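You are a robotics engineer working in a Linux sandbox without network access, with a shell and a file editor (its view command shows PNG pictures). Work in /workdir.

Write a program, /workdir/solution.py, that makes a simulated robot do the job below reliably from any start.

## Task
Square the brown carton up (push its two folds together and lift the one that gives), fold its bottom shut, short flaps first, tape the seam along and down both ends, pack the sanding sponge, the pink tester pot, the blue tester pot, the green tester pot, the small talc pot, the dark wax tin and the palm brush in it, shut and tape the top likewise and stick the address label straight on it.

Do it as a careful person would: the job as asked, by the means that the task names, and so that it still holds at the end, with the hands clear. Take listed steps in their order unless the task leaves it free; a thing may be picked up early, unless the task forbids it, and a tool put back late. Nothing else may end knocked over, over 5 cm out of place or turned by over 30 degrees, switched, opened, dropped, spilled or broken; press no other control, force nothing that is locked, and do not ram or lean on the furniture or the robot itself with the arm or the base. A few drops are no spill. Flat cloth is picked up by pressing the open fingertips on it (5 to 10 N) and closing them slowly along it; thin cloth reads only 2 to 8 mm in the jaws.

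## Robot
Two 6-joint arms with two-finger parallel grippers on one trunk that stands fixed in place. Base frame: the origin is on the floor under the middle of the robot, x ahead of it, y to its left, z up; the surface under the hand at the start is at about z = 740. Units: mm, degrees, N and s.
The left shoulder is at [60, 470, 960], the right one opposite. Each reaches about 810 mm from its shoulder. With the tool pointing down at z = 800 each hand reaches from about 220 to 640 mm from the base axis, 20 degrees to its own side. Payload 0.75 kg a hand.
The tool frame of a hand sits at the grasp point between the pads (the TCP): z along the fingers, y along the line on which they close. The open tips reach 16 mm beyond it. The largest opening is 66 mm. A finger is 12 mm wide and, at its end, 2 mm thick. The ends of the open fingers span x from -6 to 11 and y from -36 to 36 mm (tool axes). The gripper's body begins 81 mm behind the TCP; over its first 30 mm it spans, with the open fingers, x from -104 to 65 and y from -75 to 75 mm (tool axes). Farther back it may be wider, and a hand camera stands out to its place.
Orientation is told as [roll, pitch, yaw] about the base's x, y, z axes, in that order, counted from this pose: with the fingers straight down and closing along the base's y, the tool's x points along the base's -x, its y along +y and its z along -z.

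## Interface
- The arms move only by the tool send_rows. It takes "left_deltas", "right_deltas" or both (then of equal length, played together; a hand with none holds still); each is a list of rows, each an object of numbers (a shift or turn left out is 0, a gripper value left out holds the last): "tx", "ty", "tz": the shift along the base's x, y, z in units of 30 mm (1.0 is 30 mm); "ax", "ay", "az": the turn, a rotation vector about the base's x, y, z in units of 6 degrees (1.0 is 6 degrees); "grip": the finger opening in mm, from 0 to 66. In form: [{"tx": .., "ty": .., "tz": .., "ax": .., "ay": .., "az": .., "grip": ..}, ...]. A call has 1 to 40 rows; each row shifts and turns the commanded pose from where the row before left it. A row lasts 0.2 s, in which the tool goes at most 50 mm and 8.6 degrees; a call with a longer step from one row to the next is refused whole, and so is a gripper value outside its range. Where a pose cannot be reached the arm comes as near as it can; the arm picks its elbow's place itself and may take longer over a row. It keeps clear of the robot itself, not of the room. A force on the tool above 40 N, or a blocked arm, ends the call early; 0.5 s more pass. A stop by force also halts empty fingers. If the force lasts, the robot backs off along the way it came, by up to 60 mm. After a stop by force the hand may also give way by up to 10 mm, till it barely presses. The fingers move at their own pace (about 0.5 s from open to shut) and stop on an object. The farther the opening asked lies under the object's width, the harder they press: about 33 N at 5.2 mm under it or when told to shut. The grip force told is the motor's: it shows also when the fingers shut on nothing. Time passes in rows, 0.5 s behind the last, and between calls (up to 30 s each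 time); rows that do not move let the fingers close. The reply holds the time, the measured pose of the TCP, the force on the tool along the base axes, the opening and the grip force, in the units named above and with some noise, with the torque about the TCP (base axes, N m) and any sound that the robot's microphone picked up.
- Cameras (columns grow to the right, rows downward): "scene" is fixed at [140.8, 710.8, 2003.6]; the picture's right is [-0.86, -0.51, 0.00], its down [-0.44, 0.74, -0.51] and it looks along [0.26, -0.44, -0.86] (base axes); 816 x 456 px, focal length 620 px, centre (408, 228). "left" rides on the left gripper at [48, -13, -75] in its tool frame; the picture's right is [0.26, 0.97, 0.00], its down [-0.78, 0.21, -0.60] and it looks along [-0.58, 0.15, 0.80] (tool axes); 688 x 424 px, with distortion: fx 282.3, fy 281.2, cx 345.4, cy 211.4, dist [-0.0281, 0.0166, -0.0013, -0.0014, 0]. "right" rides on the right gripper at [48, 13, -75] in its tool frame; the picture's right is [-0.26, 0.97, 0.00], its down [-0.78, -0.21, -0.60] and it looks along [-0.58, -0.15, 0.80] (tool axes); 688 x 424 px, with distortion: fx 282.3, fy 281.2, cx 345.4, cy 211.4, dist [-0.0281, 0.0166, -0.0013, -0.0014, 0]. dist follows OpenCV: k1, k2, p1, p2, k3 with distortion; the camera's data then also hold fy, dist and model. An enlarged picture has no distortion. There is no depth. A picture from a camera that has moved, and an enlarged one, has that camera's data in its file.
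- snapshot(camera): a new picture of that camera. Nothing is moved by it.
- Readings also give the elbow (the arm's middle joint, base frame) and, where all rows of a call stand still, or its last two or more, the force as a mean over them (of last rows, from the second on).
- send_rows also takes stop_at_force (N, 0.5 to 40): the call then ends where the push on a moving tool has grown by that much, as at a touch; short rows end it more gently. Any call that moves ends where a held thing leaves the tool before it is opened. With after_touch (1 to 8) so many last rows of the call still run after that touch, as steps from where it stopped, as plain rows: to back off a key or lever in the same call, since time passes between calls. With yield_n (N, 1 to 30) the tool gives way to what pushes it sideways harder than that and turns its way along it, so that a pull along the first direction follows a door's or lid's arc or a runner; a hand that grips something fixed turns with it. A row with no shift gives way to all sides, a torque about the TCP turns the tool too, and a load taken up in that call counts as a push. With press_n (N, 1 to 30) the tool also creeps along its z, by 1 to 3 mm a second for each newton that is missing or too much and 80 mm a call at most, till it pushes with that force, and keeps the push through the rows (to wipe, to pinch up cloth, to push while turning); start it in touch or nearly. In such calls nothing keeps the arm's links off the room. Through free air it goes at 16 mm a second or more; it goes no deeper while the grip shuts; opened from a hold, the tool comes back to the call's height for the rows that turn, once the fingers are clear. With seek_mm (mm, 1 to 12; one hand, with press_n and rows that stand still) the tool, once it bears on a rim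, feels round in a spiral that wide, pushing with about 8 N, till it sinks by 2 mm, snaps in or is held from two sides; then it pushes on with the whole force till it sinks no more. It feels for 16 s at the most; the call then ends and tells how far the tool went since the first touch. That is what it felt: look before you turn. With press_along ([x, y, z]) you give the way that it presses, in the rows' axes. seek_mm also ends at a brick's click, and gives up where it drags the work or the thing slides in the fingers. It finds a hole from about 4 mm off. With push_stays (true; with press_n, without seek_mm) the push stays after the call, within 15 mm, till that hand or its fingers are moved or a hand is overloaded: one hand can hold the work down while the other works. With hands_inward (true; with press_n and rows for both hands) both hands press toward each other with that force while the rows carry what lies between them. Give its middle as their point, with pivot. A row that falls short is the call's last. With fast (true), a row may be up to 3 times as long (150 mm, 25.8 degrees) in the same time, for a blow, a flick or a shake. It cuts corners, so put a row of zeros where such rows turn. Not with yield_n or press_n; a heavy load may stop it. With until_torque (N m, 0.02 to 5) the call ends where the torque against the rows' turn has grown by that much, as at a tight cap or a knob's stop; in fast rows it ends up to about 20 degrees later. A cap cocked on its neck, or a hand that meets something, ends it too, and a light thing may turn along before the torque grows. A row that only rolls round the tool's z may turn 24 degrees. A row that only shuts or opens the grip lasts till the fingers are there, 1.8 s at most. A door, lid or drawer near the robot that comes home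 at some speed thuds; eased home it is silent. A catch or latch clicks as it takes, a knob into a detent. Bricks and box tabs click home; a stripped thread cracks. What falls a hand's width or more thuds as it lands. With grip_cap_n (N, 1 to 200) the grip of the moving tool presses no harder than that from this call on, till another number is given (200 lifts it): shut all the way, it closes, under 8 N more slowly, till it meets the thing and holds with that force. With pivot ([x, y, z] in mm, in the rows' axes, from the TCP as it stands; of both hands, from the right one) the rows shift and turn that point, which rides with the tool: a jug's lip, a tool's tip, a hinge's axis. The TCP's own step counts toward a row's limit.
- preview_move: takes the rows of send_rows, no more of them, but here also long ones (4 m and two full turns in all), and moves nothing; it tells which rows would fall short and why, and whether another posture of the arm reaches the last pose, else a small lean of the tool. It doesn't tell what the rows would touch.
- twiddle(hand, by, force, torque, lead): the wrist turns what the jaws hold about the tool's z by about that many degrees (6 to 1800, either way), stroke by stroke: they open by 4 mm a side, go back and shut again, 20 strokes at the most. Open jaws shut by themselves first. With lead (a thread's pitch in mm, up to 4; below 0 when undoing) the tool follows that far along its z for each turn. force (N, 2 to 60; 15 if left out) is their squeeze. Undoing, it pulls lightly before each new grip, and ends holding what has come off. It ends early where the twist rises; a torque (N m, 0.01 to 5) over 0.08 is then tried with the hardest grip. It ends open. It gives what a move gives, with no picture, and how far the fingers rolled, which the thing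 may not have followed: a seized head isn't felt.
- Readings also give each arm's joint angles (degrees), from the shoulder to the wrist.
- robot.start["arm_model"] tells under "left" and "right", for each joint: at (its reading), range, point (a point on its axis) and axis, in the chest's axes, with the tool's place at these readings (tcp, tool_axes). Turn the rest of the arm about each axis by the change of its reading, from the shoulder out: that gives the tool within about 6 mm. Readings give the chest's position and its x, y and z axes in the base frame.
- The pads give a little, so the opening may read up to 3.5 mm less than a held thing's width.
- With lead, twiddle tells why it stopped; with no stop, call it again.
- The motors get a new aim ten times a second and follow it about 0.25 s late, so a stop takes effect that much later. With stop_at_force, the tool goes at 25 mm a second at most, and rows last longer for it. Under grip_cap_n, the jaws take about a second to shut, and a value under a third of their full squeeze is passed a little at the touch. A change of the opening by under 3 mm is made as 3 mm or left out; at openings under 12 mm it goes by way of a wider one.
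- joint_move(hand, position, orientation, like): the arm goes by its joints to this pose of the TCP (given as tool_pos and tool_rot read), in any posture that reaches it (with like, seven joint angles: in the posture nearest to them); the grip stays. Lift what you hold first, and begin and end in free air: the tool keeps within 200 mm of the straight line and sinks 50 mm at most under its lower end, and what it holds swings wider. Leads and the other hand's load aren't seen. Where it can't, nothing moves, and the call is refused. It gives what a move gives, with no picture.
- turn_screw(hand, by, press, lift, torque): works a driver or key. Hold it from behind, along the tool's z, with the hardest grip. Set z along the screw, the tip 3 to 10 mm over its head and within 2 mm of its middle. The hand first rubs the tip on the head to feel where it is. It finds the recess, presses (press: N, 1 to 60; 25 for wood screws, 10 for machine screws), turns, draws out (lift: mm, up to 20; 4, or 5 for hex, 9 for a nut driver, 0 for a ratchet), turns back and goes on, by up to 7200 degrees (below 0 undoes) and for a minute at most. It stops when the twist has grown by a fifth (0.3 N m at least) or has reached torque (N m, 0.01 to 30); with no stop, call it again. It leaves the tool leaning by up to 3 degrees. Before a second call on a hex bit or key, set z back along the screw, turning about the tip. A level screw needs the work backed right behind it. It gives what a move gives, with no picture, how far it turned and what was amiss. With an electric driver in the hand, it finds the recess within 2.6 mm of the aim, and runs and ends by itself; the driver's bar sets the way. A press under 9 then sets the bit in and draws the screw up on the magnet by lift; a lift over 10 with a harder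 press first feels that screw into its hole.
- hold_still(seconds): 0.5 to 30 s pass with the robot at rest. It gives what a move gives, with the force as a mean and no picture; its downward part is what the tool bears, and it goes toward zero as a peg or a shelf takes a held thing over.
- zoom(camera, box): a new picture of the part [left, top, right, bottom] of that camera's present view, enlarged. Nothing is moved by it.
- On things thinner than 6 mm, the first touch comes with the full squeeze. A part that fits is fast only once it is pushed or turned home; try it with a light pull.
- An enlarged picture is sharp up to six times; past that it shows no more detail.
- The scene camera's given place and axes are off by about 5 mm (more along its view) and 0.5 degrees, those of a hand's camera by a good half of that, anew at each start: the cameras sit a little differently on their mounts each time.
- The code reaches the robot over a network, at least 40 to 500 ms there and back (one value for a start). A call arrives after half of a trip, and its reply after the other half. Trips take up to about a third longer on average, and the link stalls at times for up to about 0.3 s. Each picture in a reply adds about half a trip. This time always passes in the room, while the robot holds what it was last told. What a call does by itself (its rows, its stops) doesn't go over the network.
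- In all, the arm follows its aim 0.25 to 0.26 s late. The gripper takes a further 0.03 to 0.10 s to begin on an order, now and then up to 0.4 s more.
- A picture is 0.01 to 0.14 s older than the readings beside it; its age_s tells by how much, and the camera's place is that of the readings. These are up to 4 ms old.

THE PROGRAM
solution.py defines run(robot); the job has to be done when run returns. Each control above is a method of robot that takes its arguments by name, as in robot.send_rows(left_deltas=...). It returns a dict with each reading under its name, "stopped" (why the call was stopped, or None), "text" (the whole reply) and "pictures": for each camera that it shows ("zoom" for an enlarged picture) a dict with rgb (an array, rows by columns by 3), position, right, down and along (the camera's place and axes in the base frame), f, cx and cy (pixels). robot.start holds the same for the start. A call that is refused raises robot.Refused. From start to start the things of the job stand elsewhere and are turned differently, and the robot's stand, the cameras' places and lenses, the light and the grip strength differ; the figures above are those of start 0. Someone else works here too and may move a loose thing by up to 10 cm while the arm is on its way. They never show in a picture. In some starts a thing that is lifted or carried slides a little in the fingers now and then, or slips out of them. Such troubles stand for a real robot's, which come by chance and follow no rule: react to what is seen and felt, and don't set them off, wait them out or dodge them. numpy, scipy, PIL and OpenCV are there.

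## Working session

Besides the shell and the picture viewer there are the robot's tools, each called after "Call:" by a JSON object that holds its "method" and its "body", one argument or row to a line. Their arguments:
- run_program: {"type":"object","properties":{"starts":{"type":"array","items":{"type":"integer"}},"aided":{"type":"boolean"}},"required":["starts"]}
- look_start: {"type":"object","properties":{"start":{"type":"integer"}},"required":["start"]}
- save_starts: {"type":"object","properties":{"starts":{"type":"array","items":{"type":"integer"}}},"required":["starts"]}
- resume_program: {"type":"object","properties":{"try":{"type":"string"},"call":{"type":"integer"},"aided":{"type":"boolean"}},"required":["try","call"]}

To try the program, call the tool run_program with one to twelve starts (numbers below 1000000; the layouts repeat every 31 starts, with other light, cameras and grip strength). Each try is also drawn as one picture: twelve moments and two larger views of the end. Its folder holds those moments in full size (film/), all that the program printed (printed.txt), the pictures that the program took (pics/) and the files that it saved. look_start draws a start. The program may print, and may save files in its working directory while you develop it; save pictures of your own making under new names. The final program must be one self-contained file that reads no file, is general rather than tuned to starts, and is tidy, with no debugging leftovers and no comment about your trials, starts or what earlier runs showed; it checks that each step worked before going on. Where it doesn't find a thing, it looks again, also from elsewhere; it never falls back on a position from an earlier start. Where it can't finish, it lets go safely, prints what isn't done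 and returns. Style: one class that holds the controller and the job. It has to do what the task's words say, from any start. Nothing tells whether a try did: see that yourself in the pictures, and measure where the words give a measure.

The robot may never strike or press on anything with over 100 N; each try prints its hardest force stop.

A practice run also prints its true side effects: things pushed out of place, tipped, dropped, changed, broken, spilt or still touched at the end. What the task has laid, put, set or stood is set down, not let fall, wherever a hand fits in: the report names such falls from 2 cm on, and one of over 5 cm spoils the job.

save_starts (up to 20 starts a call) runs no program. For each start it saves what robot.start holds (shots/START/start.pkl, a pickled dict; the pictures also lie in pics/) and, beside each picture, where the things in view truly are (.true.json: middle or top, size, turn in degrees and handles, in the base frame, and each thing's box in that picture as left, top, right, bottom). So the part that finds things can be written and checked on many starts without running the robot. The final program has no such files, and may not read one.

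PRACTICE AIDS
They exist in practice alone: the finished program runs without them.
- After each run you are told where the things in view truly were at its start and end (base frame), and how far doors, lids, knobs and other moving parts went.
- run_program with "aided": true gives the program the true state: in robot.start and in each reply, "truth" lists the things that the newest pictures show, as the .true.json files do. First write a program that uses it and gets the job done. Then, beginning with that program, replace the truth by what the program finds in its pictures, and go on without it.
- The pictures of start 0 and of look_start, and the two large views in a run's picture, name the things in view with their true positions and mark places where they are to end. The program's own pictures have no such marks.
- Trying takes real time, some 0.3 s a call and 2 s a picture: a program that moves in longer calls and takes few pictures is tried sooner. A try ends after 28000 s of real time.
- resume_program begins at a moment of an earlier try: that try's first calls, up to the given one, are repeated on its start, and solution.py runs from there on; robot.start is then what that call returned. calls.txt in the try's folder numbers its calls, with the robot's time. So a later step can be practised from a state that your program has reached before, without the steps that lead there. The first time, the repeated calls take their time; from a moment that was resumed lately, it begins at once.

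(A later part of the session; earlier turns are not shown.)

```bash
cd /workdir; cat dev/lg.sh; for s in 0 4; do echo "=== $s"; dev/lg.sh 083 $s 15 | cut -c1-260 | head -90; done
```

```text
#!/bin/bash
# lg.sh run start [from-step]
awk -v s="=== ${3:-0} " 'index($0,s){p=1} p' runs/$1_start$2/log.txt | grep -v '~ heard: rip' | grep -E '^ *[0-9]+ ' | sed -e 's/the commanded pose is now.*\[/[/; s/<run_path>.Mishap://; s/(the readings are.*//; s/\.\]/]/g; s/\. / /g; s/  */ /g; s/\[ /[/g' | cut -c1-190
=== 0
 893 === 15 shut and tape the top: call 451 real 1159 cpu 27
 901 approach v29 [378 16] -96 sk 93 [-24 -24 -14 -19] sh 0.36 | [377 17 798] yaw -96 V+ tilt 0 th 88 ft-19 bt-16 lt-23 rt-23
 939 tucked l [388 101 799] err [-0 -5 4] F [-0 -0 3] gap 40.0 r [365 -71 796] err [-4 4 1] F [-2 1 2] gap 40.0
 939 >> in p138 [377 16 797] yaw -96 V+ tilt 0 th 88 lb90 lt147 rb90 rt151
 949 find v30 [379 15] -96 sk 93 [89 90 -16 -18] sh 0.51 | [377 16 797] yaw -96 V+ tilt 0 th 88 ft-18 bt-16 lt89 rt92
 957 approach v31 [380 21] -97 sk 93 [89 91 -16 -19] sh 0.24 | [377 16 797] yaw -96 V+ tilt 0 th 88 ft-18 bt-16 lt89 rt92
 964 pinched l [474 45 885] err [-5 -5 -2] F [2 -3 -1] gap 2.5 r [284 -35 900] err [5 -2 -1] F [4 4 -0] gap 2.9
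 964 taping spot 450 -50 -30 32.33
 971 >> carried p145 [446 -49 800] yaw -29 V+ tilt 1 th 88 lt89 rt92
 986 >> pressed p146 [448 -49 797] yaw -29 V+ tilt 0 th 88 bt90 lt90 rt92
1000 >> shut p147 [448 -49 797] yaw -29 V+ tilt 0 th 88 ft90 bt90 lt91 rt92
1000 shut l [411 -27 856] err [-0 1 -1] F [-3 5 19] gap 27.7 r [464 -124 933] err [-2 -2 -4] F [1 1 -5] gap 0.0
1005 find v32 [448 -49] -29 sk 92 [90 88 94 90] sh 0.23 | [447 -49 797] yaw -29 V+ tilt 0 th 88 ft90 bt90 lb90 lt91 rt92
1012 find v33 [449 -49] -29 sk 93 [90 93 96 91] sh 0.36 | [447 -49 797] yaw -29 V+ tilt 0 th 88 ft90 bt90 lb90 lt91
1012 --- gun: call 500
1024 tape gun [652 -377] -0 sc 0.44 err [5 -1] 0.0
1032 gun r [479 -343 744] err [3 1 0] F [-4 -1 5] gap 22.0
1044 gauge [-7.1 -0.1 8.2 -0.6 -11 0.2] [0.2 0.2 0.2]
1044 gauged roller [167 44 -47] err [2 -0 0] F [-11 -14 -7] p158 c [-5 -4 0] tilt -1 [447 -49 797] yaw -29 V+ tilt 0 th 88 ft90 bt90 lt91
1052 press roller [125 0 -60] err [-0 0 -8] F [19 18 -3]
1060 above roller [101 -3 27] err [-3 -3 -0] F [0 -1 -10]
1062 landed roller [99 0 14] err [-2 -2 2] F [-2 -4 -3]
1065 50 roller [55 0 14] err [5 -5 2] F [5 9 11] p159 c [4 -5 -0] tilt 0 [447 -49 797] yaw -29 V+ tilt 0 th 88 ft90 bt90 lt91
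1083 -95 roller [-102 -4 11] err [-7 -8 -7] F [6 -11 -1]
1087 past roller [-140 0 19] err [-1 0 1] F [5 -10 -5]
1092 below roller [-133 1 -10] err [2 1 -6] F [-13 14 -6] p160 c [2 -8 -1] tilt -1 [447 -48 797] yaw -28 V+ tilt 0 th 90 fb90 ft90 bt90 lt91 rt92
1098 down roller [-128 -0 -60] err [3 -0 -6] F [-14 13 -7] p161 c [4 -10 -1] tilt -1 [447 -48 797] yaw -28 V+ tilt 0 th 90 fb90 ft90 bt90 lt91 rt92
1105 ~ heard: snap
1108 off roller [-167 -2 45] err [4 -2 -5] F [-2 3 -8] p162 c [7 -11 -2] tilt -1 [447 -48 797] yaw -28 V+ tilt 0 th 90 fb90 ft90 bt90 lt91 rt92
1133 taped False ['rip', 'rip', 'rip', 'rip', 'rip', 'rip', 'rip', 'rip', 'rip', 'rip', 'rip', 'snap', 'rip', 'snap']
1140 find v35 [449 -49] -29 sk 94 [90 94 89 84] sh 0.36 | [448 -48 797] yaw -28 V+ tilt 0 th 88 ft90 bt90 lt91 rt92
1140 tape seen [0.2 0.1 nan]
1140 >> trouble p166 [448 -48 797] yaw -28 V+ tilt 0 th 88 ft90 bt90 lt91 rt92
1140 !! LET GO the tape has not taken ['seal']
1148 find v36 [449 -48] -29 sk 94 [90 98 89 90] sh 0.38 | [448 -48 797] yaw -28 V+ tilt 0 th 88 ft90 bt90 lt91 rt92
1154 approach v37 [449 -49] -28 sk 94 [91 99 90 92] sh 0.26 | [448 -48 797] yaw -28 V+ tilt 0 th 88 ft90 bt90 lt91 rt92
1162 >> shut p172 [452 -42 797] yaw -31 V+ tilt 0 th 88 ft90 bt90 lb90 lt91
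1162 shut l [400 -30 857] err [-10 -3 -1] F [-8 8 30] gap 28.1 r [331 -145 1048] err [-5 -3 -8] F [-1 -1 1] gap 65.9
1163 find v38 [455 -44] -31 sk 94 [90 90 91 93] sh 0.26 | [452 -43 797] yaw -31 V+ tilt 0 th 88 ft90 bt90 lb90 lt91
1170 find v39 [453 -43] -31 sk 94 [89 87 97 93] sh 0.46 | [452 -43 797] yaw -31 V+ tilt 0 th 88 ft90 bt90 lb90 lt91
1170 --- gun: call 585
1183 tape gun [671 -376] -1 sc 0.38 err [247 -370] -33.0
1192 gun r [499 -340 745] err [3 -1 1] F [-5 -1 4] gap 22.0
1205 gauge [-0.6 -0.1 4.2 -0.9 -9 0.2] [0.1 0.2 0.3]
1205 gauged roller [165 32 -43] err [-1 -0 -1] F [-9 -13 -7] p183 c [-4 -4 0] tilt -1 [453 -43 797] yaw -31 V+ tilt 0 th 88 ft90 bt90 lt91
1211 press roller [130 -1 -62] err [0 -1 -10] F [16 18 -4]
1211 ~ heard: snap, rip, rip
1218 above roller [105 -1 25] err [-1 -1 -2] F [3 5 -8]
1220 landed roller [99 2 10] err [-4 -0 -2] F [6 9 1]
1224 50 roller [51 2 8] err [1 -3 -5] F [6 13 8] p184 c [-3 -6 -1] tilt -1 [453 -43 797] yaw -30 V+ tilt 0 th 88 ft90 bt90 lt91
1241 -95 roller [-99 -2 8] err [-4 -5 -4] F [6 -12 0]
1246 past roller [-137 -2 9] err [2 -2 -4] F [8 -13 -6]
1253 below roller [-129 1 -17] err [2 1 -7] F [-14 14 -6] p185 c [-5 -6 -1] tilt -1 [453 -42 797] yaw -30 V+ tilt 1 th 90 fb90 ft90 bt90 lt91 rt92
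1259 down roller [-126 1 -67] err [2 1 -7] F [-14 14 -7] p186 c [-3 -7 -1] tilt -1 [453 -42 797] yaw -30 V+ tilt 1 th 90 fb90 ft90 bt90 lt91 rt92
1259 ~ heard: snap
1268 off roller [-168 -0 37] err [3 -0 -8] F [-1 3 -11] p187 c [-1 -9 -1] tilt 0 [453 -42 797] yaw -30 V+ tilt 1 th 90 fb90 ft90 bt90 lt91 rt92
1292 taped False ['rip', 'snap', 'rip', 'snap', 'rip', 'rip', 'rip', 'rip', 'rip', 'rip', 'rip', 'rip', 'rip', 'rip', 'rip', 'rip', 'snap', 'rip', 'snap']
1299 find v41 [455 -43] -31 sk 94 [90 85 89 99] sh 0.36 | [453 -43 797] yaw -30 V+ tilt 0 th 88 ft90 bt90 lt91 rt92
1299 tape seen [0.2 0.1 nan]
1299 >> trouble p191 [453 -43 797] yaw -30 V+ tilt 0 th 88 ft90 bt90 lt91 rt92
1299 !! LET GO the tape has not taken ['seal']
1307 find v42 [455 -43] -31 sk 93 [90 85 88 110] sh 0.44 | [453 -43 797] yaw -30 V+ tilt 0 th 88 ft90 bt90 lt91 rt92
1313 approach v43 [451 -41] -30 sk 92 [88 87 94 110] sh 0.27 | [453 -43 797] yaw -30 V+ tilt 0 th 88 ft90 bt90 lt91 rt92
1321 >> shut p197 [456 -38 797] yaw -32 V+ tilt 0 th 88 ft90 bt90 lb90 lt91
1321 shut l [407 -24 856] err [-9 -4 -1] F [-4 1 33] gap 28.4 r [333 -145 1055] err [-4 -4 -3] F [-0 -0 1] gap 65.9
1322 find v44 [457 -38] -32 sk 92 [90 90 94 93] sh 0.30 | [456 -38 797] yaw -32 V+ tilt 0 th 88 ft90 bt90 lb90 lt91
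1322 --- gun: call 667
1330 tape gun [672 -376] -2 sc 0.47 err [242 -383] -34.0
1337 gun r [496 -339 744] err [-1 -1 -0] F [-6 -2 7] gap 22.0
1349 gauge [-5.8 -0.3 3.5 -0.4 -3.6 -0.6] [0 0.3 0.1]
1349 gauged roller [166 17 -47] err [-2 1 -0] F [-10 -13 -6] p205 c [-6 -6 1] tilt -1 [456 -38 797] yaw -32 V+ tilt 0 th 88 ft90 bt90 lt91
1358 press roller [129 3 -50] err [3 3 2] F [17 16 -4]
1364 above roller [104 -2 26] err [0 -2 -1] F [11 19 -1]
1367 landed roller [95 -2 8] err [-6 -5 -4] F [-0 1 -3]
1370 50 roller [49 -2 7] err [-1 -6 -6] F [5 11 9] p206 c [-4 -6 0] tilt 0 [456 -38 797] yaw -32 V+ tilt 0 th 88 ft90 bt90 lt91
1388 -95 roller [-99 -6 6] err [-4 -10 -7] F [6 -10 1]
1393 past roller [-137 0 13] err [3 0 0] F [3 -3 -3]
1400 below roller [-125 -1 -17] err [3 -1 -7] F [-14 16 -7] p207 c [-5 -7 -1] tilt 1 [456 -37 797] yaw -31 V+ tilt 1 th 90 fb90 ft90 bt90 lt91 rt92
1407 down roller [-114 -2 -67] err [5 -2 -7] F [-13 15 -9] p208 c [-2 -12 1] tilt 1 [456 -37 797] yaw -31 V+ tilt 1 th 90 fb90 ft90 bt90 lt91 rt92
1414 ~ heard: snap
1417 off roller [-165 -4 39] err [5 -4 -6] F [-1 3 -9] p209 c [-1 -11 -2] tilt 3 [456 -37 797] yaw -31 V+ tilt 1 th 90 fb90 ft90 bt90 lt91 rt92
1441 taped False ['rip', 'rip', 'rip', 'rip', 'rip', 'rip', 'rip', 'rip', 'rip', 'rip', 'rip', 'rip', 'snap', 'rip', 'rip', 'snap']
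1448 find v46 [458 -38] -32 sk 93 [90 85 92 100] sh 0.33 | [456 -38 797] yaw -32 V+ tilt 0 th 88 ft90 bt90 lt91 rt92
1448 tape seen [0.2 0.1 nan]
1448 >> trouble p213 [456 -38 797] yaw -32 V+ tilt 0 th 88 ft90 bt90 lt91 rt92
1448 !! LET GO the tape has not taken ['seal']
1456 find v47 [458 -38] -32 sk 93 [90 85 89 102] sh 0.39 | [456 -38 797] yaw -32 V+ tilt 0 th 88 ft90 bt90 lt91 rt92
1462 approach v48 [457 -38] -31 sk 93 [89 86 96 102] sh 0.24 | [456 -38 797] yaw -32 V+ tilt 0 th 88 ft90 bt90 lt91 rt92
1469 >> shut p219 [459 -32 797] yaw -33 V+ tilt 0 th 88 ft90 bt90 lb90 lt90
1469 shut l [411 -17 856] err [-9 -3 -1] F [-5 3 35] gap 27.4 r [333 -144 1055] err [-4 -3 -4] F [0 -0 2] gap 65.9
=== 4
 976 === 15 shut and tape the top: call 456 real 1258 cpu 26
 982 approach v28 [374 15] -95 sk 92 [-21 -24 -15 -20] sh 0.47 | [374 14 798] yaw -95 V+ tilt 0 th 88 ft-20 bt-17 lt-21 rt-24
1021 tucked l [381 98 797] err [-1 -6 1] F [-1 -1 2] gap 40.0 r [365 -72 796] err [-1 6 -0] F [-1 1 2] gap 39.9
1021 >> in p135 [374 14 797] yaw -95 V+ tilt 0 th 88 lb90 lt147 rb90 rt151
1031 find v29 [372 15] -95 sk 93 [91 92 -16 -19] sh 0.39 | [374 14 797] yaw -95 V+ tilt 0 th 88 ft-20 bt-17 lt90 rt92
1039 approach v30 [376 17] -95 sk 92 [91 93 -17 -18] sh 0.43 | [374 14 797] yaw -95 V+ tilt 0 th 88 ft-20 bt-17 lt90 rt92
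1046 pinched l [469 49 883] err [-4 -2 -3] F [-9 7 4] gap 2.7 r [278 -36 901] err [5 -1 -0] F [2 1 4] gap 3.1
1046 taping spot 430 -70 -35 29.34
1052 >> carried p142 [429 -72 797] yaw -35 V+ tilt 0 th 88 lt90 rt92
1068 >> pressed p143 [429 -74 797] yaw -35 V+ tilt 0 th 88 bt90 lt90 rt92
1082 >> shut p144 [429 -73 797] yaw -35 V+ tilt 0 th 88 ft90 bt90 lb90 lt91 rt92
1082 shut l [398 -38 856] err [5 6 -1] F [-4 9 23] gap 27.8 r [438 -144 933] err [-1 -0 -4] F [3 2 -5] gap 0.0
1086 find v31 [428 -71] -35 sk 94 [91 86 93 91] sh 0.33 | [429 -73 797] yaw -35 V+ tilt 0 th 88 ft90 bt90 lb90 lt91 rt92
1086 --- gun: call 496
1095 tape gun [560 -378] 0 sc 0.32 err [6 -0] 1.0
1106 gun r [384 -345 745] err [0 1 1] F [-4 -1 7] gap 21.8
1118 gauge [-4 1.4 1.1 -0.8 -1.1 0.8] [0.1 0.2 0.1]
1118 gauged roller [160 7 -44] err [-1 2 0] F [-8 -10 -6] p152 c [-6 3 4] tilt 0 [429 -73 797] yaw -35 V+ tilt 0 th 88 ft90 bt90 lb90 lt91 rt92
1129 press roller [125 2 -53] err [4 2 -1] F [13 13 -4]
1135 above roller [102 -0 27] err [0 -0 0] F [8 14 -0]
1138 landed roller [95 1 5] err [-5 -1 -7] F [-2 -4 1]
1141 50 roller [53 -1 5] err [3 -5 -8] F [5 8 7] p153 c [-4 3 3] tilt 0 [429 -73 797] yaw -35 V+ tilt 0 th 88 ft90 bt90 lb90 lt91 rt92
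1160 -95 roller [-100 -6 0] err [-5 -9 -12] F [7 -10 -1]
1166 past roller [-137 1 12] err [3 1 -1] F [-5 8 -3]
1173 below roller [-131 2 -8] err [4 2 2] F [-14 12 -4] p154 c [-3 5 -2] tilt -1 [430 -73 797] yaw -35 V+ tilt 1 th 88 fb90 ft90 bt90 lt91 rt92
1176 ~ heard: snap, rip
1180 down roller [-122 -0 -74] err [4 -0 -6] F [-14 12 -8] p155 c [-5 1 2] tilt -2 [430 -73 797] yaw -35 V+ tilt 0 th 88 fb90 ft90 bt90 lt91 rt92
1180 ~ heard: snap
1191 off roller [-166 -1 41] err [4 -1 -4] F [-1 3 -10] p156 c [-4 2 -1] tilt -2 [430 -73 797] yaw -35 V+ tilt 0 th 88 fb90 ft90 bt90 lt91 rt92
1219 taped False ['rip', 'rip', 'rip', 'rip', 'rip', 'rip', 'rip', 'rip', 'rip', 'rip', 'rip', 'snap', 'rip', 'snap']
1226 find v33 [428 -70] -35 sk 94 [89 86 98 94] sh 0.48 | [429 -72 797] yaw -35 V+ tilt 0 th 88 ft90 bt90 lt91 rt92
1226 tape seen [0.2 0.1 nan]
1226 >> trouble p160 [429 -72 797] yaw -35 V+ tilt 0 th 88 ft90 bt90 lt91 rt92
1226 !! LET GO the tape has not taken ['seal']
1235 find v34 [429 -71] -34 sk 94 [90 86 102 98] sh 0.52 | [429 -72 797] yaw -35 V+ tilt 0 th 88 ft90 bt90 lt91 rt92
1241 approach v35 [429 -70] -34 sk 94 [89 91 102 101] sh 0.27 | [428 -72 797] yaw -35 V+ tilt 0 th 88 ft90 bt90 lb90 lt91 rt92
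1250 >> shut p166 [432 -67 797] yaw -36 V+ tilt 0 th 88 ft90 bt90 lb90 lt91 rt92
1250 shut l [383 -47 856] err [-9 -2 -1] F [-2 -0 31] gap 27.8 r [323 -264 1049] err [-6 -6 -4] F [-2 -1 1] gap 65.8
1252 find v36 [432 -65] -36 sk 94 [91 87 94 91] sh 0.37 | [432 -67 797] yaw -36 V+ tilt 0 th 88 ft90 bt90 lb90 lt90 rt92
1252 --- gun: call 578
1262 tape gun [562 -382] -1 sc 0.35 err [6 -1] 0.0
1272 gun r [388 -346 746] err [1 1 2] F [-3 -1 7] gap 21.9
1286 gauge [-2.9 1.7 3.2 -1.7 -3.4 -0.9] [0.2 0.2 0.1]
1286 gauged roller [166 16 -45] err [0 1 -0] F [-6 -11 -6] p174 c [-7 3 5] tilt -1 [432 -67 797] yaw -36 V+ tilt 0 th 88 ft90 bt90 lb90 lt90
1293 press roller [130 2 -57] err [-1 2 -5] F [13 13 -4]
1300 above roller [107 -0 27] err [1 -0 -0] F [6 12 -3]
1302 landed roller [98 -2 6] err [-6 -5 -7] F [1 -1 -1]
1306 50 roller [51 -1 4] err [1 -6 -9] F [4 10 8] p175 c [-5 3 3] tilt 0 [433 -67 797] yaw -36 V+ tilt 0 th 88 ft90 bt90 lb90 lt90
1325 -95 roller [-98 -4 3] err [-3 -7 -10] F [7 -10 -0]
1330 past roller [-138 0 11] err [2 0 -2] F [-5 7 -3]
1337 below roller [-132 1 -9] err [4 1 1] F [-14 12 -5] p176 c [-3 5 -3] tilt -2 [434 -67 797] yaw -36 V+ tilt 0 th 88 fb90 ft90 bt90 lt90 rt92
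1343 down roller [-129 -0 -66] err [2 -0 -6] F [-15 13 -7] p177 c [-3 4 -3] tilt -1 [434 -67 797] yaw -36 V+ tilt 0 th 88 fb90 ft90 bt90 lt90 rt92
1343 ~ heard: snap
1354 off roller [-166 -1 41] err [4 -1 -4] F [-2 1 -11] p178 c [-3 3 -2] tilt 0 [434 -67 797] yaw -36 V+ tilt 0 th 88 fb90 ft90 bt90 lt90 rt92
1381 taped False ['rip', 'rip', 'rip', 'rip', 'rip', 'rip', 'rip', 'rip', 'rip', 'rip', 'rip', 'snap', 'rip', 'snap']
1389 find v38 [433 -66] -36 sk 94 [88 84 92 100] sh 0.48 | [433 -67 797] yaw -36 V+ tilt 0 th 88 ft90 bt90 lt90 rt92
1389 tape seen [0.2 0.1 nan]
1389 >> trouble p182 [433 -67 797] yaw -36 V+ tilt 0 th 88 ft90 bt90 lt90 rt92
1389 !! LET GO the tape has not taken ['seal']
1398 find v39 [433 -65] -36 sk 94 [89 84 92 106] sh 0.50 | [433 -67 797] yaw -36 V+ tilt 0 th 88 ft90 bt90 lt90 rt92
1404 approach v40 [432 -63] -36 sk 93 [88 85 95 107] sh 0.27 | [433 -67 797] yaw -36 V+ tilt 0 th 88 ft90 bt90 lb90 lt90 rt92
1412 >> shut p188 [438 -61 797] yaw -38 V+ tilt 0 th 88 ft90 bt90 lb90 lt90 rt92
1412 shut l [390 -41 856] err [-6 -2 -1] F [-1 -0 35] gap 28.1 r [430 -253 1034] err [-6 -6 -8] F [2 0 1] gap 65.8
1414 find v41 [437 -59] -38 sk 94 [90 89 92 90] sh 0.33 | [438 -61 797] yaw -38 V+ tilt 0 th 88 ft90 bt90 lb90 lt90 rt92
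1414 --- gun: call 657
1424 tape gun [563 -389] -2 sc 0.31 err [7 -0] -2.0
1433 gun r [392 -347 744] err [3 2 0] F [-5 -1 7] gap 21.8
1446 gauge [-4.7 1.9 2.2 -1.5 -2 -0.8] [0.1 0.2 0.1]
1446 gauged roller [167 10 -45] err [1 0 1] F [-7 -12 -5] p196 c [-7 3 5] tilt -1 [438 -61 797] yaw -38 V+ tilt 0 th 88 ft90 bt90 lb90 lt90
1456 press roller [132 -1 -56] err [0 -1 -4] F [13 14 -5]
1463 above roller [107 -1 26] err [0 -1 -1] F [5 9 -5]
1466 landed roller [99 -3 4] err [-6 -5 -8] F [0 1 0]
1469 50 roller [53 -3 3] err [3 -7 -10] F [4 10 7] p197 c [-6 4 4] tilt -1 [438 -61 797] yaw -38 V+ tilt 0 th 88 ft90 bt90 lb90 lt90
1488 -95 roller [-98 -4 2] err [-3 -7 -11] F [8 -10 1]
1493 past roller [-140 1 13] err [-1 1 1] F [9 -13 -6]
1499 below roller [-130 2 -10] err [2 2 0] F [-17 14 -5] p198 c [-4 5 -1] tilt -2 [439 -61 797] yaw -38 V+ tilt 0 th 88 fb90 ft90 bt90 lt90 rt92
1506 down roller [-124 2 -68] err [2 2 -8] F [-16 14 -7] p199 c [-4 3 -1] tilt -2 [439 -61 797] yaw -38 V+ tilt 0 th 88 fb90 ft90 bt90 lt90 rt92
1506 ~ heard: snap
1516 off roller [-169 -0 39] err [2 -0 -6] F [-1 3 -9] p200 c [-3 2 -1] tilt 0 [439 -61 797] yaw -38 V+ tilt 0 th 88 fb90 ft90 bt90 lt90 rt92
1544 taped False ['rip', 'rip', 'rip', 'rip', 'rip', 'rip', 'rip', 'rip', 'rip', 'rip', 'rip', 'snap', 'rip', 'snap']
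1551 find v43 [437 -58] -37 sk 94 [90 84 96 96] sh 0.48 | [437 -60 797] yaw -37 V+ tilt 0 th 88 ft90 bt90 lt90 rt92
1551 tape seen [0.2 0.1 nan]
1551 >> trouble p204 [437 -60 797] yaw -37 V+ tilt 0 th 88 ft90 bt90 lt90 rt92
1551 !! LET GO the tape has not taken ['seal']
1561 find v44 [437 -58] -37 sk 94 [89 84 99 103] sh 0.53 | [437 -60 797] yaw -37 V+ tilt 0 th 88 ft90 bt90 lt90 rt92
1566 approach v45 [436 -56] -37 sk 93 [89 84 99 103] sh 0.27 | [437 -59 797] yaw -37 V+ tilt 0 th 88 ft90 bt90 lb90 lt90 rt92
1574 >> shut p210 [442 -54 797] yaw -39 V+ tilt 0 th 88 ft90 bt90 lb90 lt90 rt92
1574 shut l [394 -34 856] err [-7 -3 -1] F [-1 -1 34] gap 28.2 r [431 -248 1037] err [-6 -2 -6] F [-0 -1 1] gap 65.8
1576 find v46 [443 -53] -39 sk 94 [90 90 90 91] sh 0.34 | [442 -54 797] yaw -39 V+ tilt 0 th 88 ft90 bt90 lb90 lt90 rt92
1576 --- gun: call 735
```

```bash
cd /workdir && for s in 0 4 6 19 9 13 3 11; do echo "=== $s"; dev/lg.sh 083 $s 4 | grep -E 'taping spot|gauge |press roller|landed|-95 roller|past roller|below roller|down roller|snap|taped|LET GO|=== (4|15|5) ' | awk '/LET GO the tape/{n++} n<1' | cut -c1-150; done
```

```text
=== 0
 255 === 4 shut and tape the bottom: call 125 real 301 cpu 14
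 321 taping spot 420 -50 -35 30.0
 385 gauge [-3 -0.3 6.4 -0.9 -9.9 0.4] [0.2 0.2 0.3]
 391 press roller [131 3 -58] err [-1 3 -6] F [14 16 -1]
 399 landed roller [101 2 10] err [-4 -0 -3] F [7 14 6]
 421 -95 roller [-102 -2 6] err [-7 -6 -7] F [8 -11 -3]
 425 past roller [-138 0 14] err [1 0 1] F [8 -14 -9]
 431 below roller [-128 4 -14] err [2 4 -4] F [-16 17 -3] p72 c [-7 -8 -1] tilt -1 [419 -54 881] yaw -33 V- tilt 0 th 88 fb90 bb90 lb91 rb90
 438 down roller [-119 3 -65] err [1 3 -6] F [-16 16 -5] p73 c [-5 -10 1] tilt -2 [419 -54 881] yaw -33 V- tilt 0 th 88 fb90 bb90 lb91 rb90
 445 ~ heard: snap
 472 taped True ['rip', 'rip', 'rip', 'rip', 'rip', 'rip', 'rip', 'rip', 'rip', 'rip', 'rip', 'rip', 'rip', 'snap']
 478 === 5 turn the carton over: call 227 real 663 cpu 19
 647 !! LET GO the pink tester pot is not in the hand ['pack', 'pick', 'check_held']
 893 === 15 shut and tape the top: call 451 real 1159 cpu 27
 964 taping spot 450 -50 -30 32.33
1044 gauge [-7.1 -0.1 8.2 -0.6 -11 0.2] [0.2 0.2 0.2]
1052 press roller [125 0 -60] err [-0 0 -8] F [19 18 -3]
1062 landed roller [99 0 14] err [-2 -2 2] F [-2 -4 -3]
1083 -95 roller [-102 -4 11] err [-7 -8 -7] F [6 -11 -1]
1087 past roller [-140 0 19] err [-1 0 1] F [5 -10 -5]
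1092 below roller [-133 1 -10] err [2 1 -6] F [-13 14 -6] p160 c [2 -8 -1] tilt -1 [447 -48 797] yaw -28 V+ tilt 0 th 90 fb90 ft90 bt90 lt91 rt92
1098 down roller [-128 -0 -60] err [3 -0 -6] F [-14 13 -7] p161 c [4 -10 -1] tilt -1 [447 -48 797] yaw -28 V+ tilt 0 th 90 fb90 ft90 bt90 lt91 rt92
1105 ~ heard: snap
1133 taped False ['rip', 'rip', 'rip', 'rip', 'rip', 'rip', 'rip', 'rip', 'rip', 'rip', 'rip', 'snap', 'rip', 'snap']
=== 4
 317 === 4 shut and tape the bottom: call 148 real 382 cpu 14
 389 taping spot 380 -30 -30 31.73
 465 gauge [-5.7 0.3 1.9 -1.8 -2.7 0.6] [0.1 0.3 0.2]
 476 press roller [122 4 -55] err [2 4 -3] F [11 12 -3]
 484 landed roller [98 1 9] err [-0 -2 -3] F [8 12 8]
 507 -95 roller [-103 -5 0] err [-8 -9 -12] F [7 -11 -2]
 513 past roller [-139 0 8] err [1 0 -4] F [-8 13 -1]
 520 below roller [-133 3 -3] err [2 3 7] F [-17 15 -1] p77 c [-1 5 -3] tilt -2 [377 -37 881] yaw -29 V- tilt 0 th 88 fb90 bb90 lb92 rb91
 526 down roller [-120 2 -67] err [6 2 -3] F [-15 14 -5] p78 c [-2 -2 6] tilt -2 [378 -36 881] yaw -28 V- tilt 0 th 88 fb90 bb90 lb92 rb91
 526 ~ heard: snap
 565 taped True ['rip', 'rip', 'rip', 'rip', 'rip', 'rip', 'rip', 'rip', 'rip', 'rip', 'snap']
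 573 === 5 turn the carton over: call 256 real 762 cpu 19
 976 === 15 shut and tape the top: call 456 real 1258 cpu 26
1046 taping spot 430 -70 -35 29.34
1118 gauge [-4 1.4 1.1 -0.8 -1.1 0.8] [0.1 0.2 0.1]
1129 press roller [125 2 -53] err [4 2 -1] F [13 13 -4]
1138 landed roller [95 1 5] err [-5 -1 -7] F [-2 -4 1]
1160 -95 roller [-100 -6 0] err [-5 -9 -12] F [7 -10 -1]
1166 past roller [-137 1 12] err [3 1 -1] F [-5 8 -3]
1173 below roller [-131 2 -8] err [4 2 2] F [-14 12 -4] p154 c [-3 5 -2] tilt -1 [430 -73 797] yaw -35 V+ tilt 1 th 88 fb90 ft90 bt90 lt91 rt92
1176 ~ heard: snap, rip
1180 down roller [-122 -0 -74] err [4 -0 -6] F [-14 12 -8] p155 c [-5 1 2] tilt -2 [430 -73 797] yaw -35 V+ tilt 0 th 88 fb90 ft90 bt90 lt91 rt92
1180 ~ heard: snap
1219 taped False ['rip', 'rip', 'rip', 'rip', 'rip', 'rip', 'rip', 'rip', 'rip', 'rip', 'rip', 'snap', 'rip', 'snap']
=== 6
 291 === 4 shut and tape the bottom: call 129 real 347 cpu 14
 395 taping spot 330 -100 -40 30.82
 472 gauge [-2.4 1.1 5.5 -1 -4.6 0.2] [0.1 0.2 0.1]
 481 press roller [128 1 -54] err [4 1 -2] F [11 9 -2]
 491 landed roller [103 4 7] err [2 1 -5] F [1 -4 4]
 513 -95 roller [-96 -1 -1] err [-1 -5 -14] F [9 -7 -1]
 518 past roller [-138 0 10] err [1 0 -2] F [-10 10 -5]
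 526 below roller [-129 2 -15] err [2 2 -5] F [-18 11 -5] p77 c [-8 -1 2] tilt -1 [322 -105 880] yaw -39 V- tilt 0 th 88 fb90 bb90 lb92 rb91
 532 down roller [-125 1 -64] err [2 1 -4] F [-19 9 -5] p78 c [-6 -2 2] tilt -2 [322 -105 881] yaw -39 V- tilt 0 th 88 fb90 bb90 lb92 rb91
 532 ~ heard: snap
 569 taped True ['rip', 'rip', 'rip', 'rip', 'rip', 'rip', 'rip', 'rip', 'rip', 'rip', 'rip', 'rip', 'snap']
 577 === 5 turn the carton over: call 257 real 779 cpu 20
1000 === 15 shut and tape the top: call 477 real 1299 cpu 28
1077 taping spot 410 -90 -40 16.83
1165 gauge [-3.3 1.2 4.1 -1.3 -1.2 0.2] [0.3 0.2 0.2]
1173 press roller [130 1 -51] err [0 1 1] F [11 10 -6]
1181 landed roller [100 -2 5] err [-4 -5 -8] F [-0 -0 2]
1203 -95 roller [-98 -4 3] err [-3 -7 -10] F [6 -7 0]
1208 past roller [-139 -1 12] err [1 -1 -1] F [-2 1 -2]
1215 below roller [-133 -1 -16] err [3 -1 -6] F [-15 10 -9] p163 c [-7 0 -1] tilt 0 [415 -103 797] yaw -38 V+ tilt 0 th 88 ft90 bt90 lt91 rb90 rt92
1221 down roller [-129 -1 -67] err [3 -1 -7] F [-14 10 -8] p164 c [-5 -1 -1] tilt 0 [415 -102 797] yaw -38 V+ tilt 0 th 88 ft90 bt90 lt91 rb90 rt92
1221 ~ heard: snap
1258 taped False ['rip', 'rip', 'rip', 'rip', 'rip', 'rip', 'rip', 'rip', 'rip', 'rip', 'rip', 'rip', 'snap', 'rip', 'snap']
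=== 19
 384 === 4 shut and tape the bottom: call 177 real 472 cpu 15
 485 taping spot 380 -20 -30 29.86
 557 gauge [1.7 -2.4 0.4 1.8 -4.9 1 ] [0.1 0.4 0.1]
 570 press roller [123 5 -49] err [2 5 3] F [13 16 -1]
 578 landed roller [99 1 11] err [-1 -2 -1] F [6 13 5]
 601 -95 roller [-98 -2 7] err [-3 -6 -8] F [5 -8 1]
 606 past roller [-140 -1 15] err [-0 -1 1] F [9 -12 -7]
 611 below roller [-137 2 -15] err [-1 2 -7] F [-15 14 -4] p83 c [3 2 -6] tilt 1 [384 -22 881] yaw -29 V- tilt 0 th 88 fb90 bb90 lb93 rb91
 617 down roller [-131 2 -66] err [0 2 -8] F [-18 14 -6] p84 c [4 1 -6] tilt 2 [384 -23 881] yaw -29 V- tilt 0 th 88 fb90 bb90 lb93 rb91
 624 ~ heard: snap
 655 taped True ['rip', 'rip', 'rip', 'rip', 'rip', 'rip', 'rip', 'rip', 'rip', 'rip', 'rip', 'snap']
 663 === 5 turn the carton over: call 296 real 881 cpu 20
1118 === 15 shut and tape the top: call 522 real 1423 cpu 27
1188 taping spot 440 -50 -30 20.92
1262 gauge [0.7 -3.2 1.2 1.2 -3.7 1.3] [0.2 0.3 0.1]
1272 press roller [130 0 -52] err [2 0 0] F [15 14 -3]
1281 landed roller [100 0 10] err [-3 -2 -3] F [4 8 6]
1304 -95 roller [-97 -4 6] err [-2 -8 -7] F [6 -10 2]
1309 past roller [-139 0 11] err [0 0 -2] F [6 -11 -4]
1316 below roller [-137 -1 -16] err [-2 -1 -7] F [-15 14 -8] p165 c [3 2 -4] tilt 1 [442 -48 797] yaw -31 V+ tilt 0 th 88 fb90 ft90 bt90 lt94 rt92
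1322 down roller [-130 0 -66] err [1 0 -7] F [-14 13 -8] p166 c [2 -1 -4] tilt 0 [442 -48 797] yaw -31 V+ tilt 0 th 88 fb90 ft90 bt90 lt94 rt92
1322 ~ heard: snap
1360 taped False ['rip', 'rip', 'rip', 'rip', 'rip', 'rip', 'rip', 'rip', 'rip', 'rip', 'rip', 'snap', 'rip', 'snap']
=== 9
 263 === 4 shut and tape the bottom: call 137 real 331 cpu 14
 329 taping spot 360 -10 -30 19.93
 394 gauge [-3.8 -0.9 7.6 -1.1 -0.9 0.4] [0.3 0.3 0.3]
 404 press roller [123 2 -50] err [4 2 2] F [13 14 -2]
 412 landed roller [97 1 10] err [-1 -1 -3] F [5 11 4]
 433 -95 roller [-98 -3 5] err [-3 -7 -8] F [7 -9 -0]
 437 past roller [-141 0 13] err [-1 0 0] F [8 -11 -8]
 442 below roller [-135 1 -12] err [1 1 -3] F [-10 7 -4] p71 c [-2 -2 -1] tilt -1 [361 -14 881] yaw -28 V- tilt 0 th 88 fb90 bb90 lb92 rb92
 447 down roller [-125 3 -66] err [2 3 -7] F [-16 14 -6] p72 c [-1 -5 1] tilt 0 [361 -14 881] yaw -28 V- tilt 0 th 88 fb90 bb90 lb92 rb92
 454 ~ heard: snap
 485 taped True ['rip', 'rip', 'rip', 'rip', 'rip', 'rip', 'rip', 'rip', 'rip', 'rip', 'rip', 'snap']
 491 === 5 turn the carton over: call 245 real 668 cpu 19
 853 === 15 shut and tape the top: call 448 real 1113 cpu 25
 907 !! LET GO a short flap has sprung up again ['seal', 'tuck_short_flaps']
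 981 taping spot 440 10 -30 19.47
1046 gauge [-7.1 -1.6 5.7 -1.4 -2.2 0.7] [0.2 0.3 0.3]
1053 !! LET GO stopped in row 9 (right hand): the force on the tool passed its limit at 40 N 
=== 13
 256 === 4 shut and tape the bottom: call 132 real 305 cpu 14
 322 taping spot 410 -30 -30 20.69
 386 gauge [-4 0.4 2.2 -1.2 -0.6 -1.1] [0.1 0.2 0.3]
 393 press roller [133 2 -48] err [2 2 4] F [15 17 0]
 402 landed roller [103 1 6] err [-1 -2 -6] F [1 4 -1]
 423 -95 roller [-95 -2 7] err [-0 -6 -6] F [6 -8 0]
 428 past roller [-140 1 14] err [-0 1 1] F [9 -12 -8]
 435 below roller [-126 2 -14] err [1 2 -4] F [-16 15 -3] p76 c [-5 -1 2] tilt -1 [407 -32 881] yaw -29 V- tilt 0 th 88 fb90 bb90 lb90 rb91
 440 down roller [-119 1 -65] err [2 1 -5] F [-15 15 -6] p77 c [-5 -4 2] tilt 0 [407 -32 881] yaw -29 V- tilt 0 th 88 fb90 bb90 lb90 rb91
 447 ~ heard: snap
 477 taped True ['rip', 'rip', 'rip', 'rip', 'rip', 'rip', 'rip', 'rip', 'rip', 'rip', 'rip', 'rip', 'rip', 'snap']
 483 === 5 turn the carton over: call 237 real 661 cpu 19
 822 !! LET GO the palm brush is not in the hand ['pack', 'pick', 'check_held']
 854 !! LET GO the palm brush is not in the hand ['pack', 'pick', 'check_held']
 886 !! LET GO the palm brush is not in the hand ['pack', 'pick', 'check_held']
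 920 !! LET GO the palm brush is not in the hand ['pack', 'pick', 'check_held']
 951 !! LET GO the palm brush is not in the hand ['pack', 'pick', 'check_held']
=== 3
 281 === 4 shut and tape the bottom: call 127 real 345 cpu 13
 350 taping spot 380 -30 -30 31.73
 420 gauge [0.5 -0.4 2.4 0.2 -2.8 -1 ] [0.2 0.3 0.1]
 427 press roller [138 3 -50] err [2 3 2] F [12 14 -1]
 436 landed roller [101 2 6] err [-5 -0 -7] F [7 14 6]
 458 -95 roller [-97 -2 7] err [-2 -5 -6] F [8 -10 0]
 463 past roller [-140 -0 14] err [-1 -0 1] F [9 -12 -7]
 471 below roller [-128 5 -13] err [1 5 -3] F [-18 15 -4] p67 c [-4 -2 3] tilt 0 [380 -35 881] yaw -29 V- tilt 0 th 88 fb90 bb90 lb92 rb92
 477 down roller [-124 5 -62] err [2 5 -2] F [-16 14 -5] p68 c [-4 -3 4] tilt 0 [380 -35 881] yaw -29 V- tilt 0 th 88 fb90 bb90 lb92 rb92
 477 ~ heard: snap
 516 taped True ['rip', 'rip', 'rip', 'rip', 'rip', 'rip', 'rip', 'rip', 'rip', 'rip', 'rip', 'rip', 'rip', 'snap']
 524 === 5 turn the carton over: call 230 real 713 cpu 18
 930 === 15 shut and tape the top: call 441 real 1221 cpu 25
1000 taping spot 450 -50 -30 32.33
1071 gauge [-2.6 0.1 2.7 0.7 -3.1 -0.9] [0.1 0.2 0 ]
1080 press roller [134 3 -51] err [3 3 1] F [16 16 -3]
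1090 landed roller [100 -1 7] err [-4 -4 -5] F [1 2 -2]
1112 -95 roller [-96 -5 6] err [-1 -8 -6] F [5 -9 1]
1116 past roller [-139 0 13] err [0 0 1] F [7 -12 -5]
1123 below roller [-129 1 -15] err [1 1 -5] F [-13 13 -8] p148 c [-3 -2 3] tilt 0 [451 -51 797] yaw -30 V+ tilt 1 th 90 fb90 ft90 bt90 lt93 rt91
1129 down roller [-123 -0 -66] err [1 -0 -6] F [-12 11 -8] p149 c [-3 -3 3] tilt 1 [452 -51 797] yaw -30 V+ tilt 1 th 90 fb90 ft90 bt90 lt93 rt91
1129 ~ heard: snap
1167 taped False ['rip', 'rip', 'rip', 'rip', 'rip', 'rip', 'rip', 'rip', 'rip', 'rip', 'rip', 'rip', 'snap', 'rip', 'snap']
=== 11
 303 === 4 shut and tape the bottom: call 141 real 345 cpu 14
 374 taping spot 420 -50 -35 30.0
 443 gauge [-3.4 0.1 5.4 -0.5 -1.5 -0.6] [0 0.3 0.2]
 454 press roller [127 2 -51] err [4 2 1] F [13 15 -1]
 462 landed roller [99 3 9] err [-1 1 -4] F [6 14 6]
 484 -95 roller [-97 -1 8] err [-2 -5 -5] F [8 -11 -2]
 489 past roller [-139 -0 15] err [1 -0 2] F [4 -4 -5]
 496 below roller [-129 4 -12] err [1 4 -2] F [-18 16 -4] p73 c [-4 -4 7] tilt 0 [419 -54 880] yaw -33 V- tilt 0 th 88 fb90 bb90 lb91 rb93
 504 down roller [-120 4 -63] err [0 4 -3] F [-16 14 -5] p74 c [-2 -6 6] tilt 0 [419 -55 880] yaw -33 V- tilt 0 th 88 fb90 bb90 lb91 rb93
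 512 ~ heard: snap
 542 taped True ['rip', 'rip', 'rip', 'rip', 'rip', 'rip', 'rip', 'rip', 'rip', 'rip', 'rip', 'rip', 'snap']
 548 === 5 turn the carton over: call 245 real 712 cpu 20
 923 !! LET GO the palm brush is not in the hand ['pack', 'pick', 'check_held']
 988 === 15 shut and tape the top: call 472 real 1237 cpu 27
1063 taping spot 450 -50 -30 32.33
1139 gauge [-9 0.7 2.5 0.1 -1.5 -0.5] [0 0.3 0.2]
1150 press roller [121 3 -51] err [1 3 1] F [17 17 -4]
1159 landed roller [92 0 7] err [-6 -2 -5] F [7 11 4]
1181 -95 roller [-100 -3 4] err [-5 -7 -8] F [6 -10 0]
1187 past roller [-139 1 13] err [0 1 1] F [1 -4 -2]
1197 below roller [-116 2 -19] err [-1 2 -9] F [-13 14 -7] p158 c [-2 -9 8] tilt 2 [454 -52 797] yaw -28 V+ tilt 0 th 88 fb90 ft90 bt90 lt91 rt91
1203 down roller [-113 3 -69] err [-2 3 -9] F [-13 12 -7] p159 c [-2 -9 10] tilt 2 [454 -52 797] yaw -28 V+ tilt 0 th 88 fb90 ft90 bt90 lt91 rt91
1211 ~ heard: snap
1242 taped False ['rip', 'rip', 'rip', 'rip', 'rip', 'rip', 'rip', 'rip', 'rip', 'rip', 'rip', 'rip', 'snap', 'rip', 'snap']
```

```bash
cd /workdir && cat dev/aid.py | head -220; nproc
```

```text
import pickle,time
np.set_printoptions(precision=1,suppress=True,linewidth=200)
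cs=cos_sin
def watchdog(sec=900):
    import threading,os,sys
    def die(): print('WATCHDOG'); sys.stdout.flush(); os._exit(3)
    t=threading.Timer(sec,die); t.daemon=True; t.start()
def truebox(T):
    """box frame from truth parts: centre, R=[U,V(top),N], theta, flap angles"""
    th=90.
    for k,g in (('left',0),('right',0),('back',1)):
        t=T.get(f'brown carton {k} wall')
        if t: th=180-t['now'] if g else t['now']
    c,s=cs(th); e=np.array([c,0,s]); V=EY; m=e*85
    W={'front':(np.zeros(3),EZ),'back':(e*170,-EZ),'left':(-120*EX+m,np.array([s,0,-c])),'right':(120*EX+m,-np.array([s,0,-c]))}
    A=[];B=[];fl={}
    for k,(p,n) in W.items():
        t=T.get('brown carton' if k=='front' else f'brown carton {k} wall')
        if t: A.append(p-n*1.8-m); B.append(t['centre'])
        for e2,sg in (('bottom',-1),('top',1)):
            t=T.get(f'brown carton {k} {e2} flap')
            if t:
                h=p+V*sg*(55.5 if k in('front','back') else 52); a,b=cs(t['now']); d=V*sg*a+n*b; o=V*sg*b-n*a
                A+=[h+d*42.5+o*1.8-m,h-m]; B+=[t['centre'],t['pivot']]; fl[k[0]+e2[0]]=t['now']
    if len(A)<3: return None
    A=np.array(A);B=np.array(B,float)
    R=Rotation.align_vectors(B-B.mean(0),A-A.mean(0))[0].as_matrix(); p=B.mean(0)-R@A.mean(0)
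    return p,R,th,fl,np.abs(A@R.T+p-B).max()

import base64,io,traceback
LOG=open('log.txt','w'); TRACE=open('trace.txt','w'); _print=print
def print(*a,**k): _print(*a,**k) if 'file' in k else _print(*[str(b)[:40] for b in a])
def pack_view(v): return (cv2.imencode('.jpg',v.rgb.clip(0,255).astype(np.uint8)[...,::-1],[1,93,cv2.IMWRITE_JPEG_SAMPLING_FACTOR,cv2.IMWRITE_JPEG_SAMPLING_FACTOR_444])[1].tobytes(),*v[1:])
class Dev(CartonPacker):
    SEE=True; CAP=1e9; fails=0; FIRST=0; LAST=99; BASE=0
    def __init__(s,robot,sec=3000,states=None):
        watchdog(sec); s.truth={}; s.fresh={}; s.note(robot.start); s.calls=0; s.t0=time.time(); s.nv=0; s.off=np.zeros(3); s.npic=0
        def wrapped(k,f):
            def g(**a):
                s.calls+=1; r=f(**a)
                if k in('snapshot','zoom'): s.note(r); s.npic+=1
                for l in r.get('text','').split('\n'):
                    if l.startswith('heard'): s.dev_log('  ~',l)
                if k=='send_rows': s.trace(r,a)
                for kk in r:
                    if 'out of reach' in kk: s.dev_log('  !! short',kk[:5],r[kk][:120],[f.name for f in traceback.extract_stack()[-7:-3]])
                if r.get('stopped') and 'stop_at_force' not in a: s.dev_log('  !! stopped',r['stopped'][:150])
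                return r
            return g
        for k in('snapshot','zoom','send_rows','hold_still','joint_move'): setattr(robot,k,wrapped(k,getattr(robot,k)))
        if states:
            st=min(pickle.loads(base64.b64decode(states)),key=lambda st:abs(st['T']-robot.start['time_s']))
            s.__dict__.update(st); s.robot=robot; s.t0=time.time(); s.npic=0
            s.overview=Shot('scene',View(np.zeros((456,816,3),np.float32),*st['overview']),None)
            s.carton=Carton(*s.carton); s.gun,s.label,s.leaflet,s.gun_home=(Found(*k) for k in (s.gun,s.label,s.leaflet,s.gun_home)); s.goods={k:Found(*v) for k,v in s.goods.items()}
        else: super().__init__(robot); s.number=0
    def dev_mark(s,tag):
        if s.bench is None: return
        st={k:v for k,v in s.__dict__.items() if k not in('robot','fresh')}; st['set_down']=None
        st.update(overview=tuple(s.overview.view[1:]),reading={k:v for k,v in s.reading.items() if k not in('pictures','truth')},T=s.reading['time_s'],
                  carton=tuple(s.carton),gun=tuple(s.gun),gun_home=tuple(s.gun_home),label=tuple(s.label),leaflet=tuple(s.leaflet),goods={k:tuple(v) for k,v in s.goods.items()})
        pickle.dump(st,open(f'state_{tag}.pkl','wb'))
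    def dev_skip(s,number,what):
        if number<s.FIRST or number>s.LAST: return True
        s.number=number; s.dev_log(f'=== {number} {what}: call {s.calls} real {time.time()-s.t0:.0f} cpu {time.process_time():.0f}'); s.dev_mark(number); return False
    def push_folds(s): s.dev_log('--- push: call',s.calls); s.dev_mark(f'{s.number}p'); super().push_folds()
    def persist(s,step):
        if s.reading['time_s']>s.CAP: return False
        return super().persist(step)
    def take_gun(s): s.dev_log('--- gun: call',s.calls); s.dev_mark(f'{s.number}g'); super().take_gun()
    def let_go(s): s.dev_log('!! LET GO',traceback.format_exc().strip().split('\n')[-1][:150],[f.name for f in traceback.extract_tb(__import__('sys').exc_info()[2])][1:]); super().let_go(); s.fails+=1; assert s.fails<s.MAXFAIL,'too many troubles'
    def dev_log(s,*a): print('%4.0f'%s.reading['time_s'],*[round(k,2) if isinstance(k,float) else k for k in a],file=LOG,flush=True)
    def note(s,r): s.fresh={t['name']:t for t in r.get('truth',[])}; s.truth.update(s.fresh); s.recent=(getattr(s,'recent',[])+[s.fresh])[-3:]
    def trace(s,r,a):
        who=[f for f in traceback.extract_stack()[:-2] if f.name not in('send','follow','move','glide','persist','work','run','shift')][-2:]
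        t=f"{s.calls} {r['time_s']:.0f} "+'/'.join(f.name[:14] for f in who)+f":{who[-1].lineno} n{len(a.get('left_deltas') or a.get('right_deltas'))}"
        for h in HANDS:
            if h+'_deltas' in a:
                q=s.read_angles(h,r)+s.errors[h][6:]; p=forward(h,q)[0]
                t+=f" | {h[0]} {p.round()} e{(p-s.planned(h)[0]).round()} F{np.round(r[h+'_contact_force'])} g{r[h+'_finger_gap']:.0f}"
        print(t.replace('.','').replace('  ',' ').replace('[ ','['),r['stopped'][:60] if r['stopped'] else '',file=TRACE,flush=True)
    def dev_label(s,views,f):
        s.dev_log(' label seen',((f.place-s.carton.rim)@about_z(s.carton.yaw)).round(),f.yaw-s.carton.yaw,f.score)
        s.keep('label',views,got=tuple(s.carton),guesses=[]); t=s.truth.get('address label'); c=truebox(s.truth)
        if t and c: s.dev_log(' label on top',((t['centre']-c[0])@c[1]).round(),'yaw',wrap(t['yaw']-bearing(c[1][:,0]),90),'tilt',t.get('tilt'))
    def rows_for(s,steps,*rest):
        for h in steps[0]:
            m=min(steps,key=lambda e:margin(e[h][0]))[h][0]
            if margin(m)<0: s.dev_log('  !! limit',h,m,[f.name for f in traceback.extract_stack()[-6:-2]])
        return super().rows_for(steps,*rest)
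    def dev_route(s,room,route,start,wanted):
        if room<-8:
            worst=min(((d-w,n) for a,b in zip([start]+route,route) for share in np.linspace(.1,1,10) for (n,d),w in zip(s.clearances({h:a[h]+(b[h]-a[h])*share for h in a}).items(),wanted)))
            s.dev_log('  !! route',*worst,list(start),[f.name for f in traceback.extract_stack()[-5:-2]])
    def boxtext(s,T):
        b=truebox(T)
        if b is None: return 'no box'
        p,R,th,fl,e=b; k=np.argmax(np.abs(R[2]))
        return f"{(p+s.off).round()} yaw {bearing(R[:,0]):.0f} {'UVN'[k]}{'+-'[int(R[2,k]<0)]} tilt {np.degrees(np.arccos(min(1,abs(R[2,k])))):.0f} th {th:.0f} "+' '.join(f'{k}{v:.0f}' for k,v in fl.items() if abs(v)>2.5)
    def dev_see(s,tag,P=None,half=260):
        if not s.SEE: return
        s.shoot('scene',s.carton.rim if P is None and s.carton else np.array([400,0,800.]) if P is None else P,half); s.dev_log(f' >> {tag} p{s.npic}',s.boxtext(s.fresh))
    def keep(s,tag,views,**more):
        s.nv+=1; pickle.dump(dict(views=[pack_view(v) for v in views],truth={k:v for r in s.recent for k,v in r.items()},off=s.off,**more),open(f'v{s.nv:03d}_{tag}.pkl','wb'))
    def dev_carton(s,tag,views,guesses,c,share):
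        s.keep(tag,views,guesses=[tuple(g) for g in guesses],got=tuple(c)); T={k:v for r in s.recent for k,v in r.items()}
        s.dev_log(f' {tag} v{s.nv} {c.rim[:2].round()} {c.yaw:.0f} sk {c.skew:.0f}',c.folds.round() if c.rim[2]>741 else '',f'sh {share:.2f} |',s.boxtext(T))
    def dev_calibration(s,shots,values,shares):
        b=truebox(s.truth); pickle.dump([(k.camera,pack_view(k.view),k.angles) for k in shots],open('cal.pkl','wb'))
        if b: s.off=at_height(values[:3]-b[0],0)
        s.dev_log('cal',values[:3],'off',s.off[:2],'L',values[15:21],'R',values[27:],''.join(str(min(9,int(k*10))) for k in shares))
    def dev_found(s,what,f):
        t=s.truth.get({'tape gun':'red tape gun','label':'address label'}.get(what,what)); p=f.place+(about_z(f.yaw)@[-141,50,0] if what=='tape gun' else 0)
        s.dev_log(f' {what} {f.place[:2].round()} {f.yaw:.0f} sc {f.score:.2f}',*(['err',(p-t['centre']-s.off)[:2].round(),t['yaw'] if what not in GOODS or 'spon' in what else ''] if t else []))
    def dev_rep(s,tag,*hs):
        s.dev_log(' .',tag,*[f"{h[0]} {s.pose(h)[0].round()} err {(s.pose(h)[0]-s.planned(h)[0]).round()} F {np.round(s.reading[h+'_contact_force'])} gap {s.gap(h)}" for h in hs or HANDS])
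    def dev_gauge(s,views,values,shares): s.keep('gauge',views,pose=s.pose('right')); s.dev_log(' gauge',values,shares)
    def dev_gun(s,tag):
        top=s.carton.rim+3.5*EZ; B=about_z(s.carton.yaw); tip,R=s.pose('right'); G=R@s.gun_hold[1].T; P=tip+R@s.lever['right']; tp,Rp=s.planned('right'); Pp=tp+Rp@s.lever['right']; t={}
        if s.SEE and tag in('gauged','50','below','down','off'): s.shoot('scene',top,230); t=s.fresh.get('red tape gun',{})
        s.dev_log(f' {tag} roller',((P-top)@B).round(),'err',((P-Pp)@B).round(),'F',(s.reading['right_contact_force']@B).round(),*([f'p{s.npic} c',(G.T@(t['centre']+s.off-P)-[-141,50,-2]).round(),'tilt',round(t['tilt']-np.degrees(np.arccos(G[2,2]))),s.boxtext(s.fresh)] if t else []))
    def dev_contents(s):
        if not s.SEE: return
        s.shoot('scene',s.carton.rim,200); u,v=level_axes(s.carton.yaw); c=s.carton.rim-s.off
        s.dev_log(f'  in p{s.npic}:',*[f"{k.split()[0]}({(t['centre']-c)@u:.0f},{(t['centre']-c)@v:.0f},{t['centre'][2]:.0f} t{t['tilt']}"+(f" y{t['yaw']}" if 'sponge' in k else '')+')' for k,t in s.truth.items() if k in GOODS and k not in s.goods])
2
```

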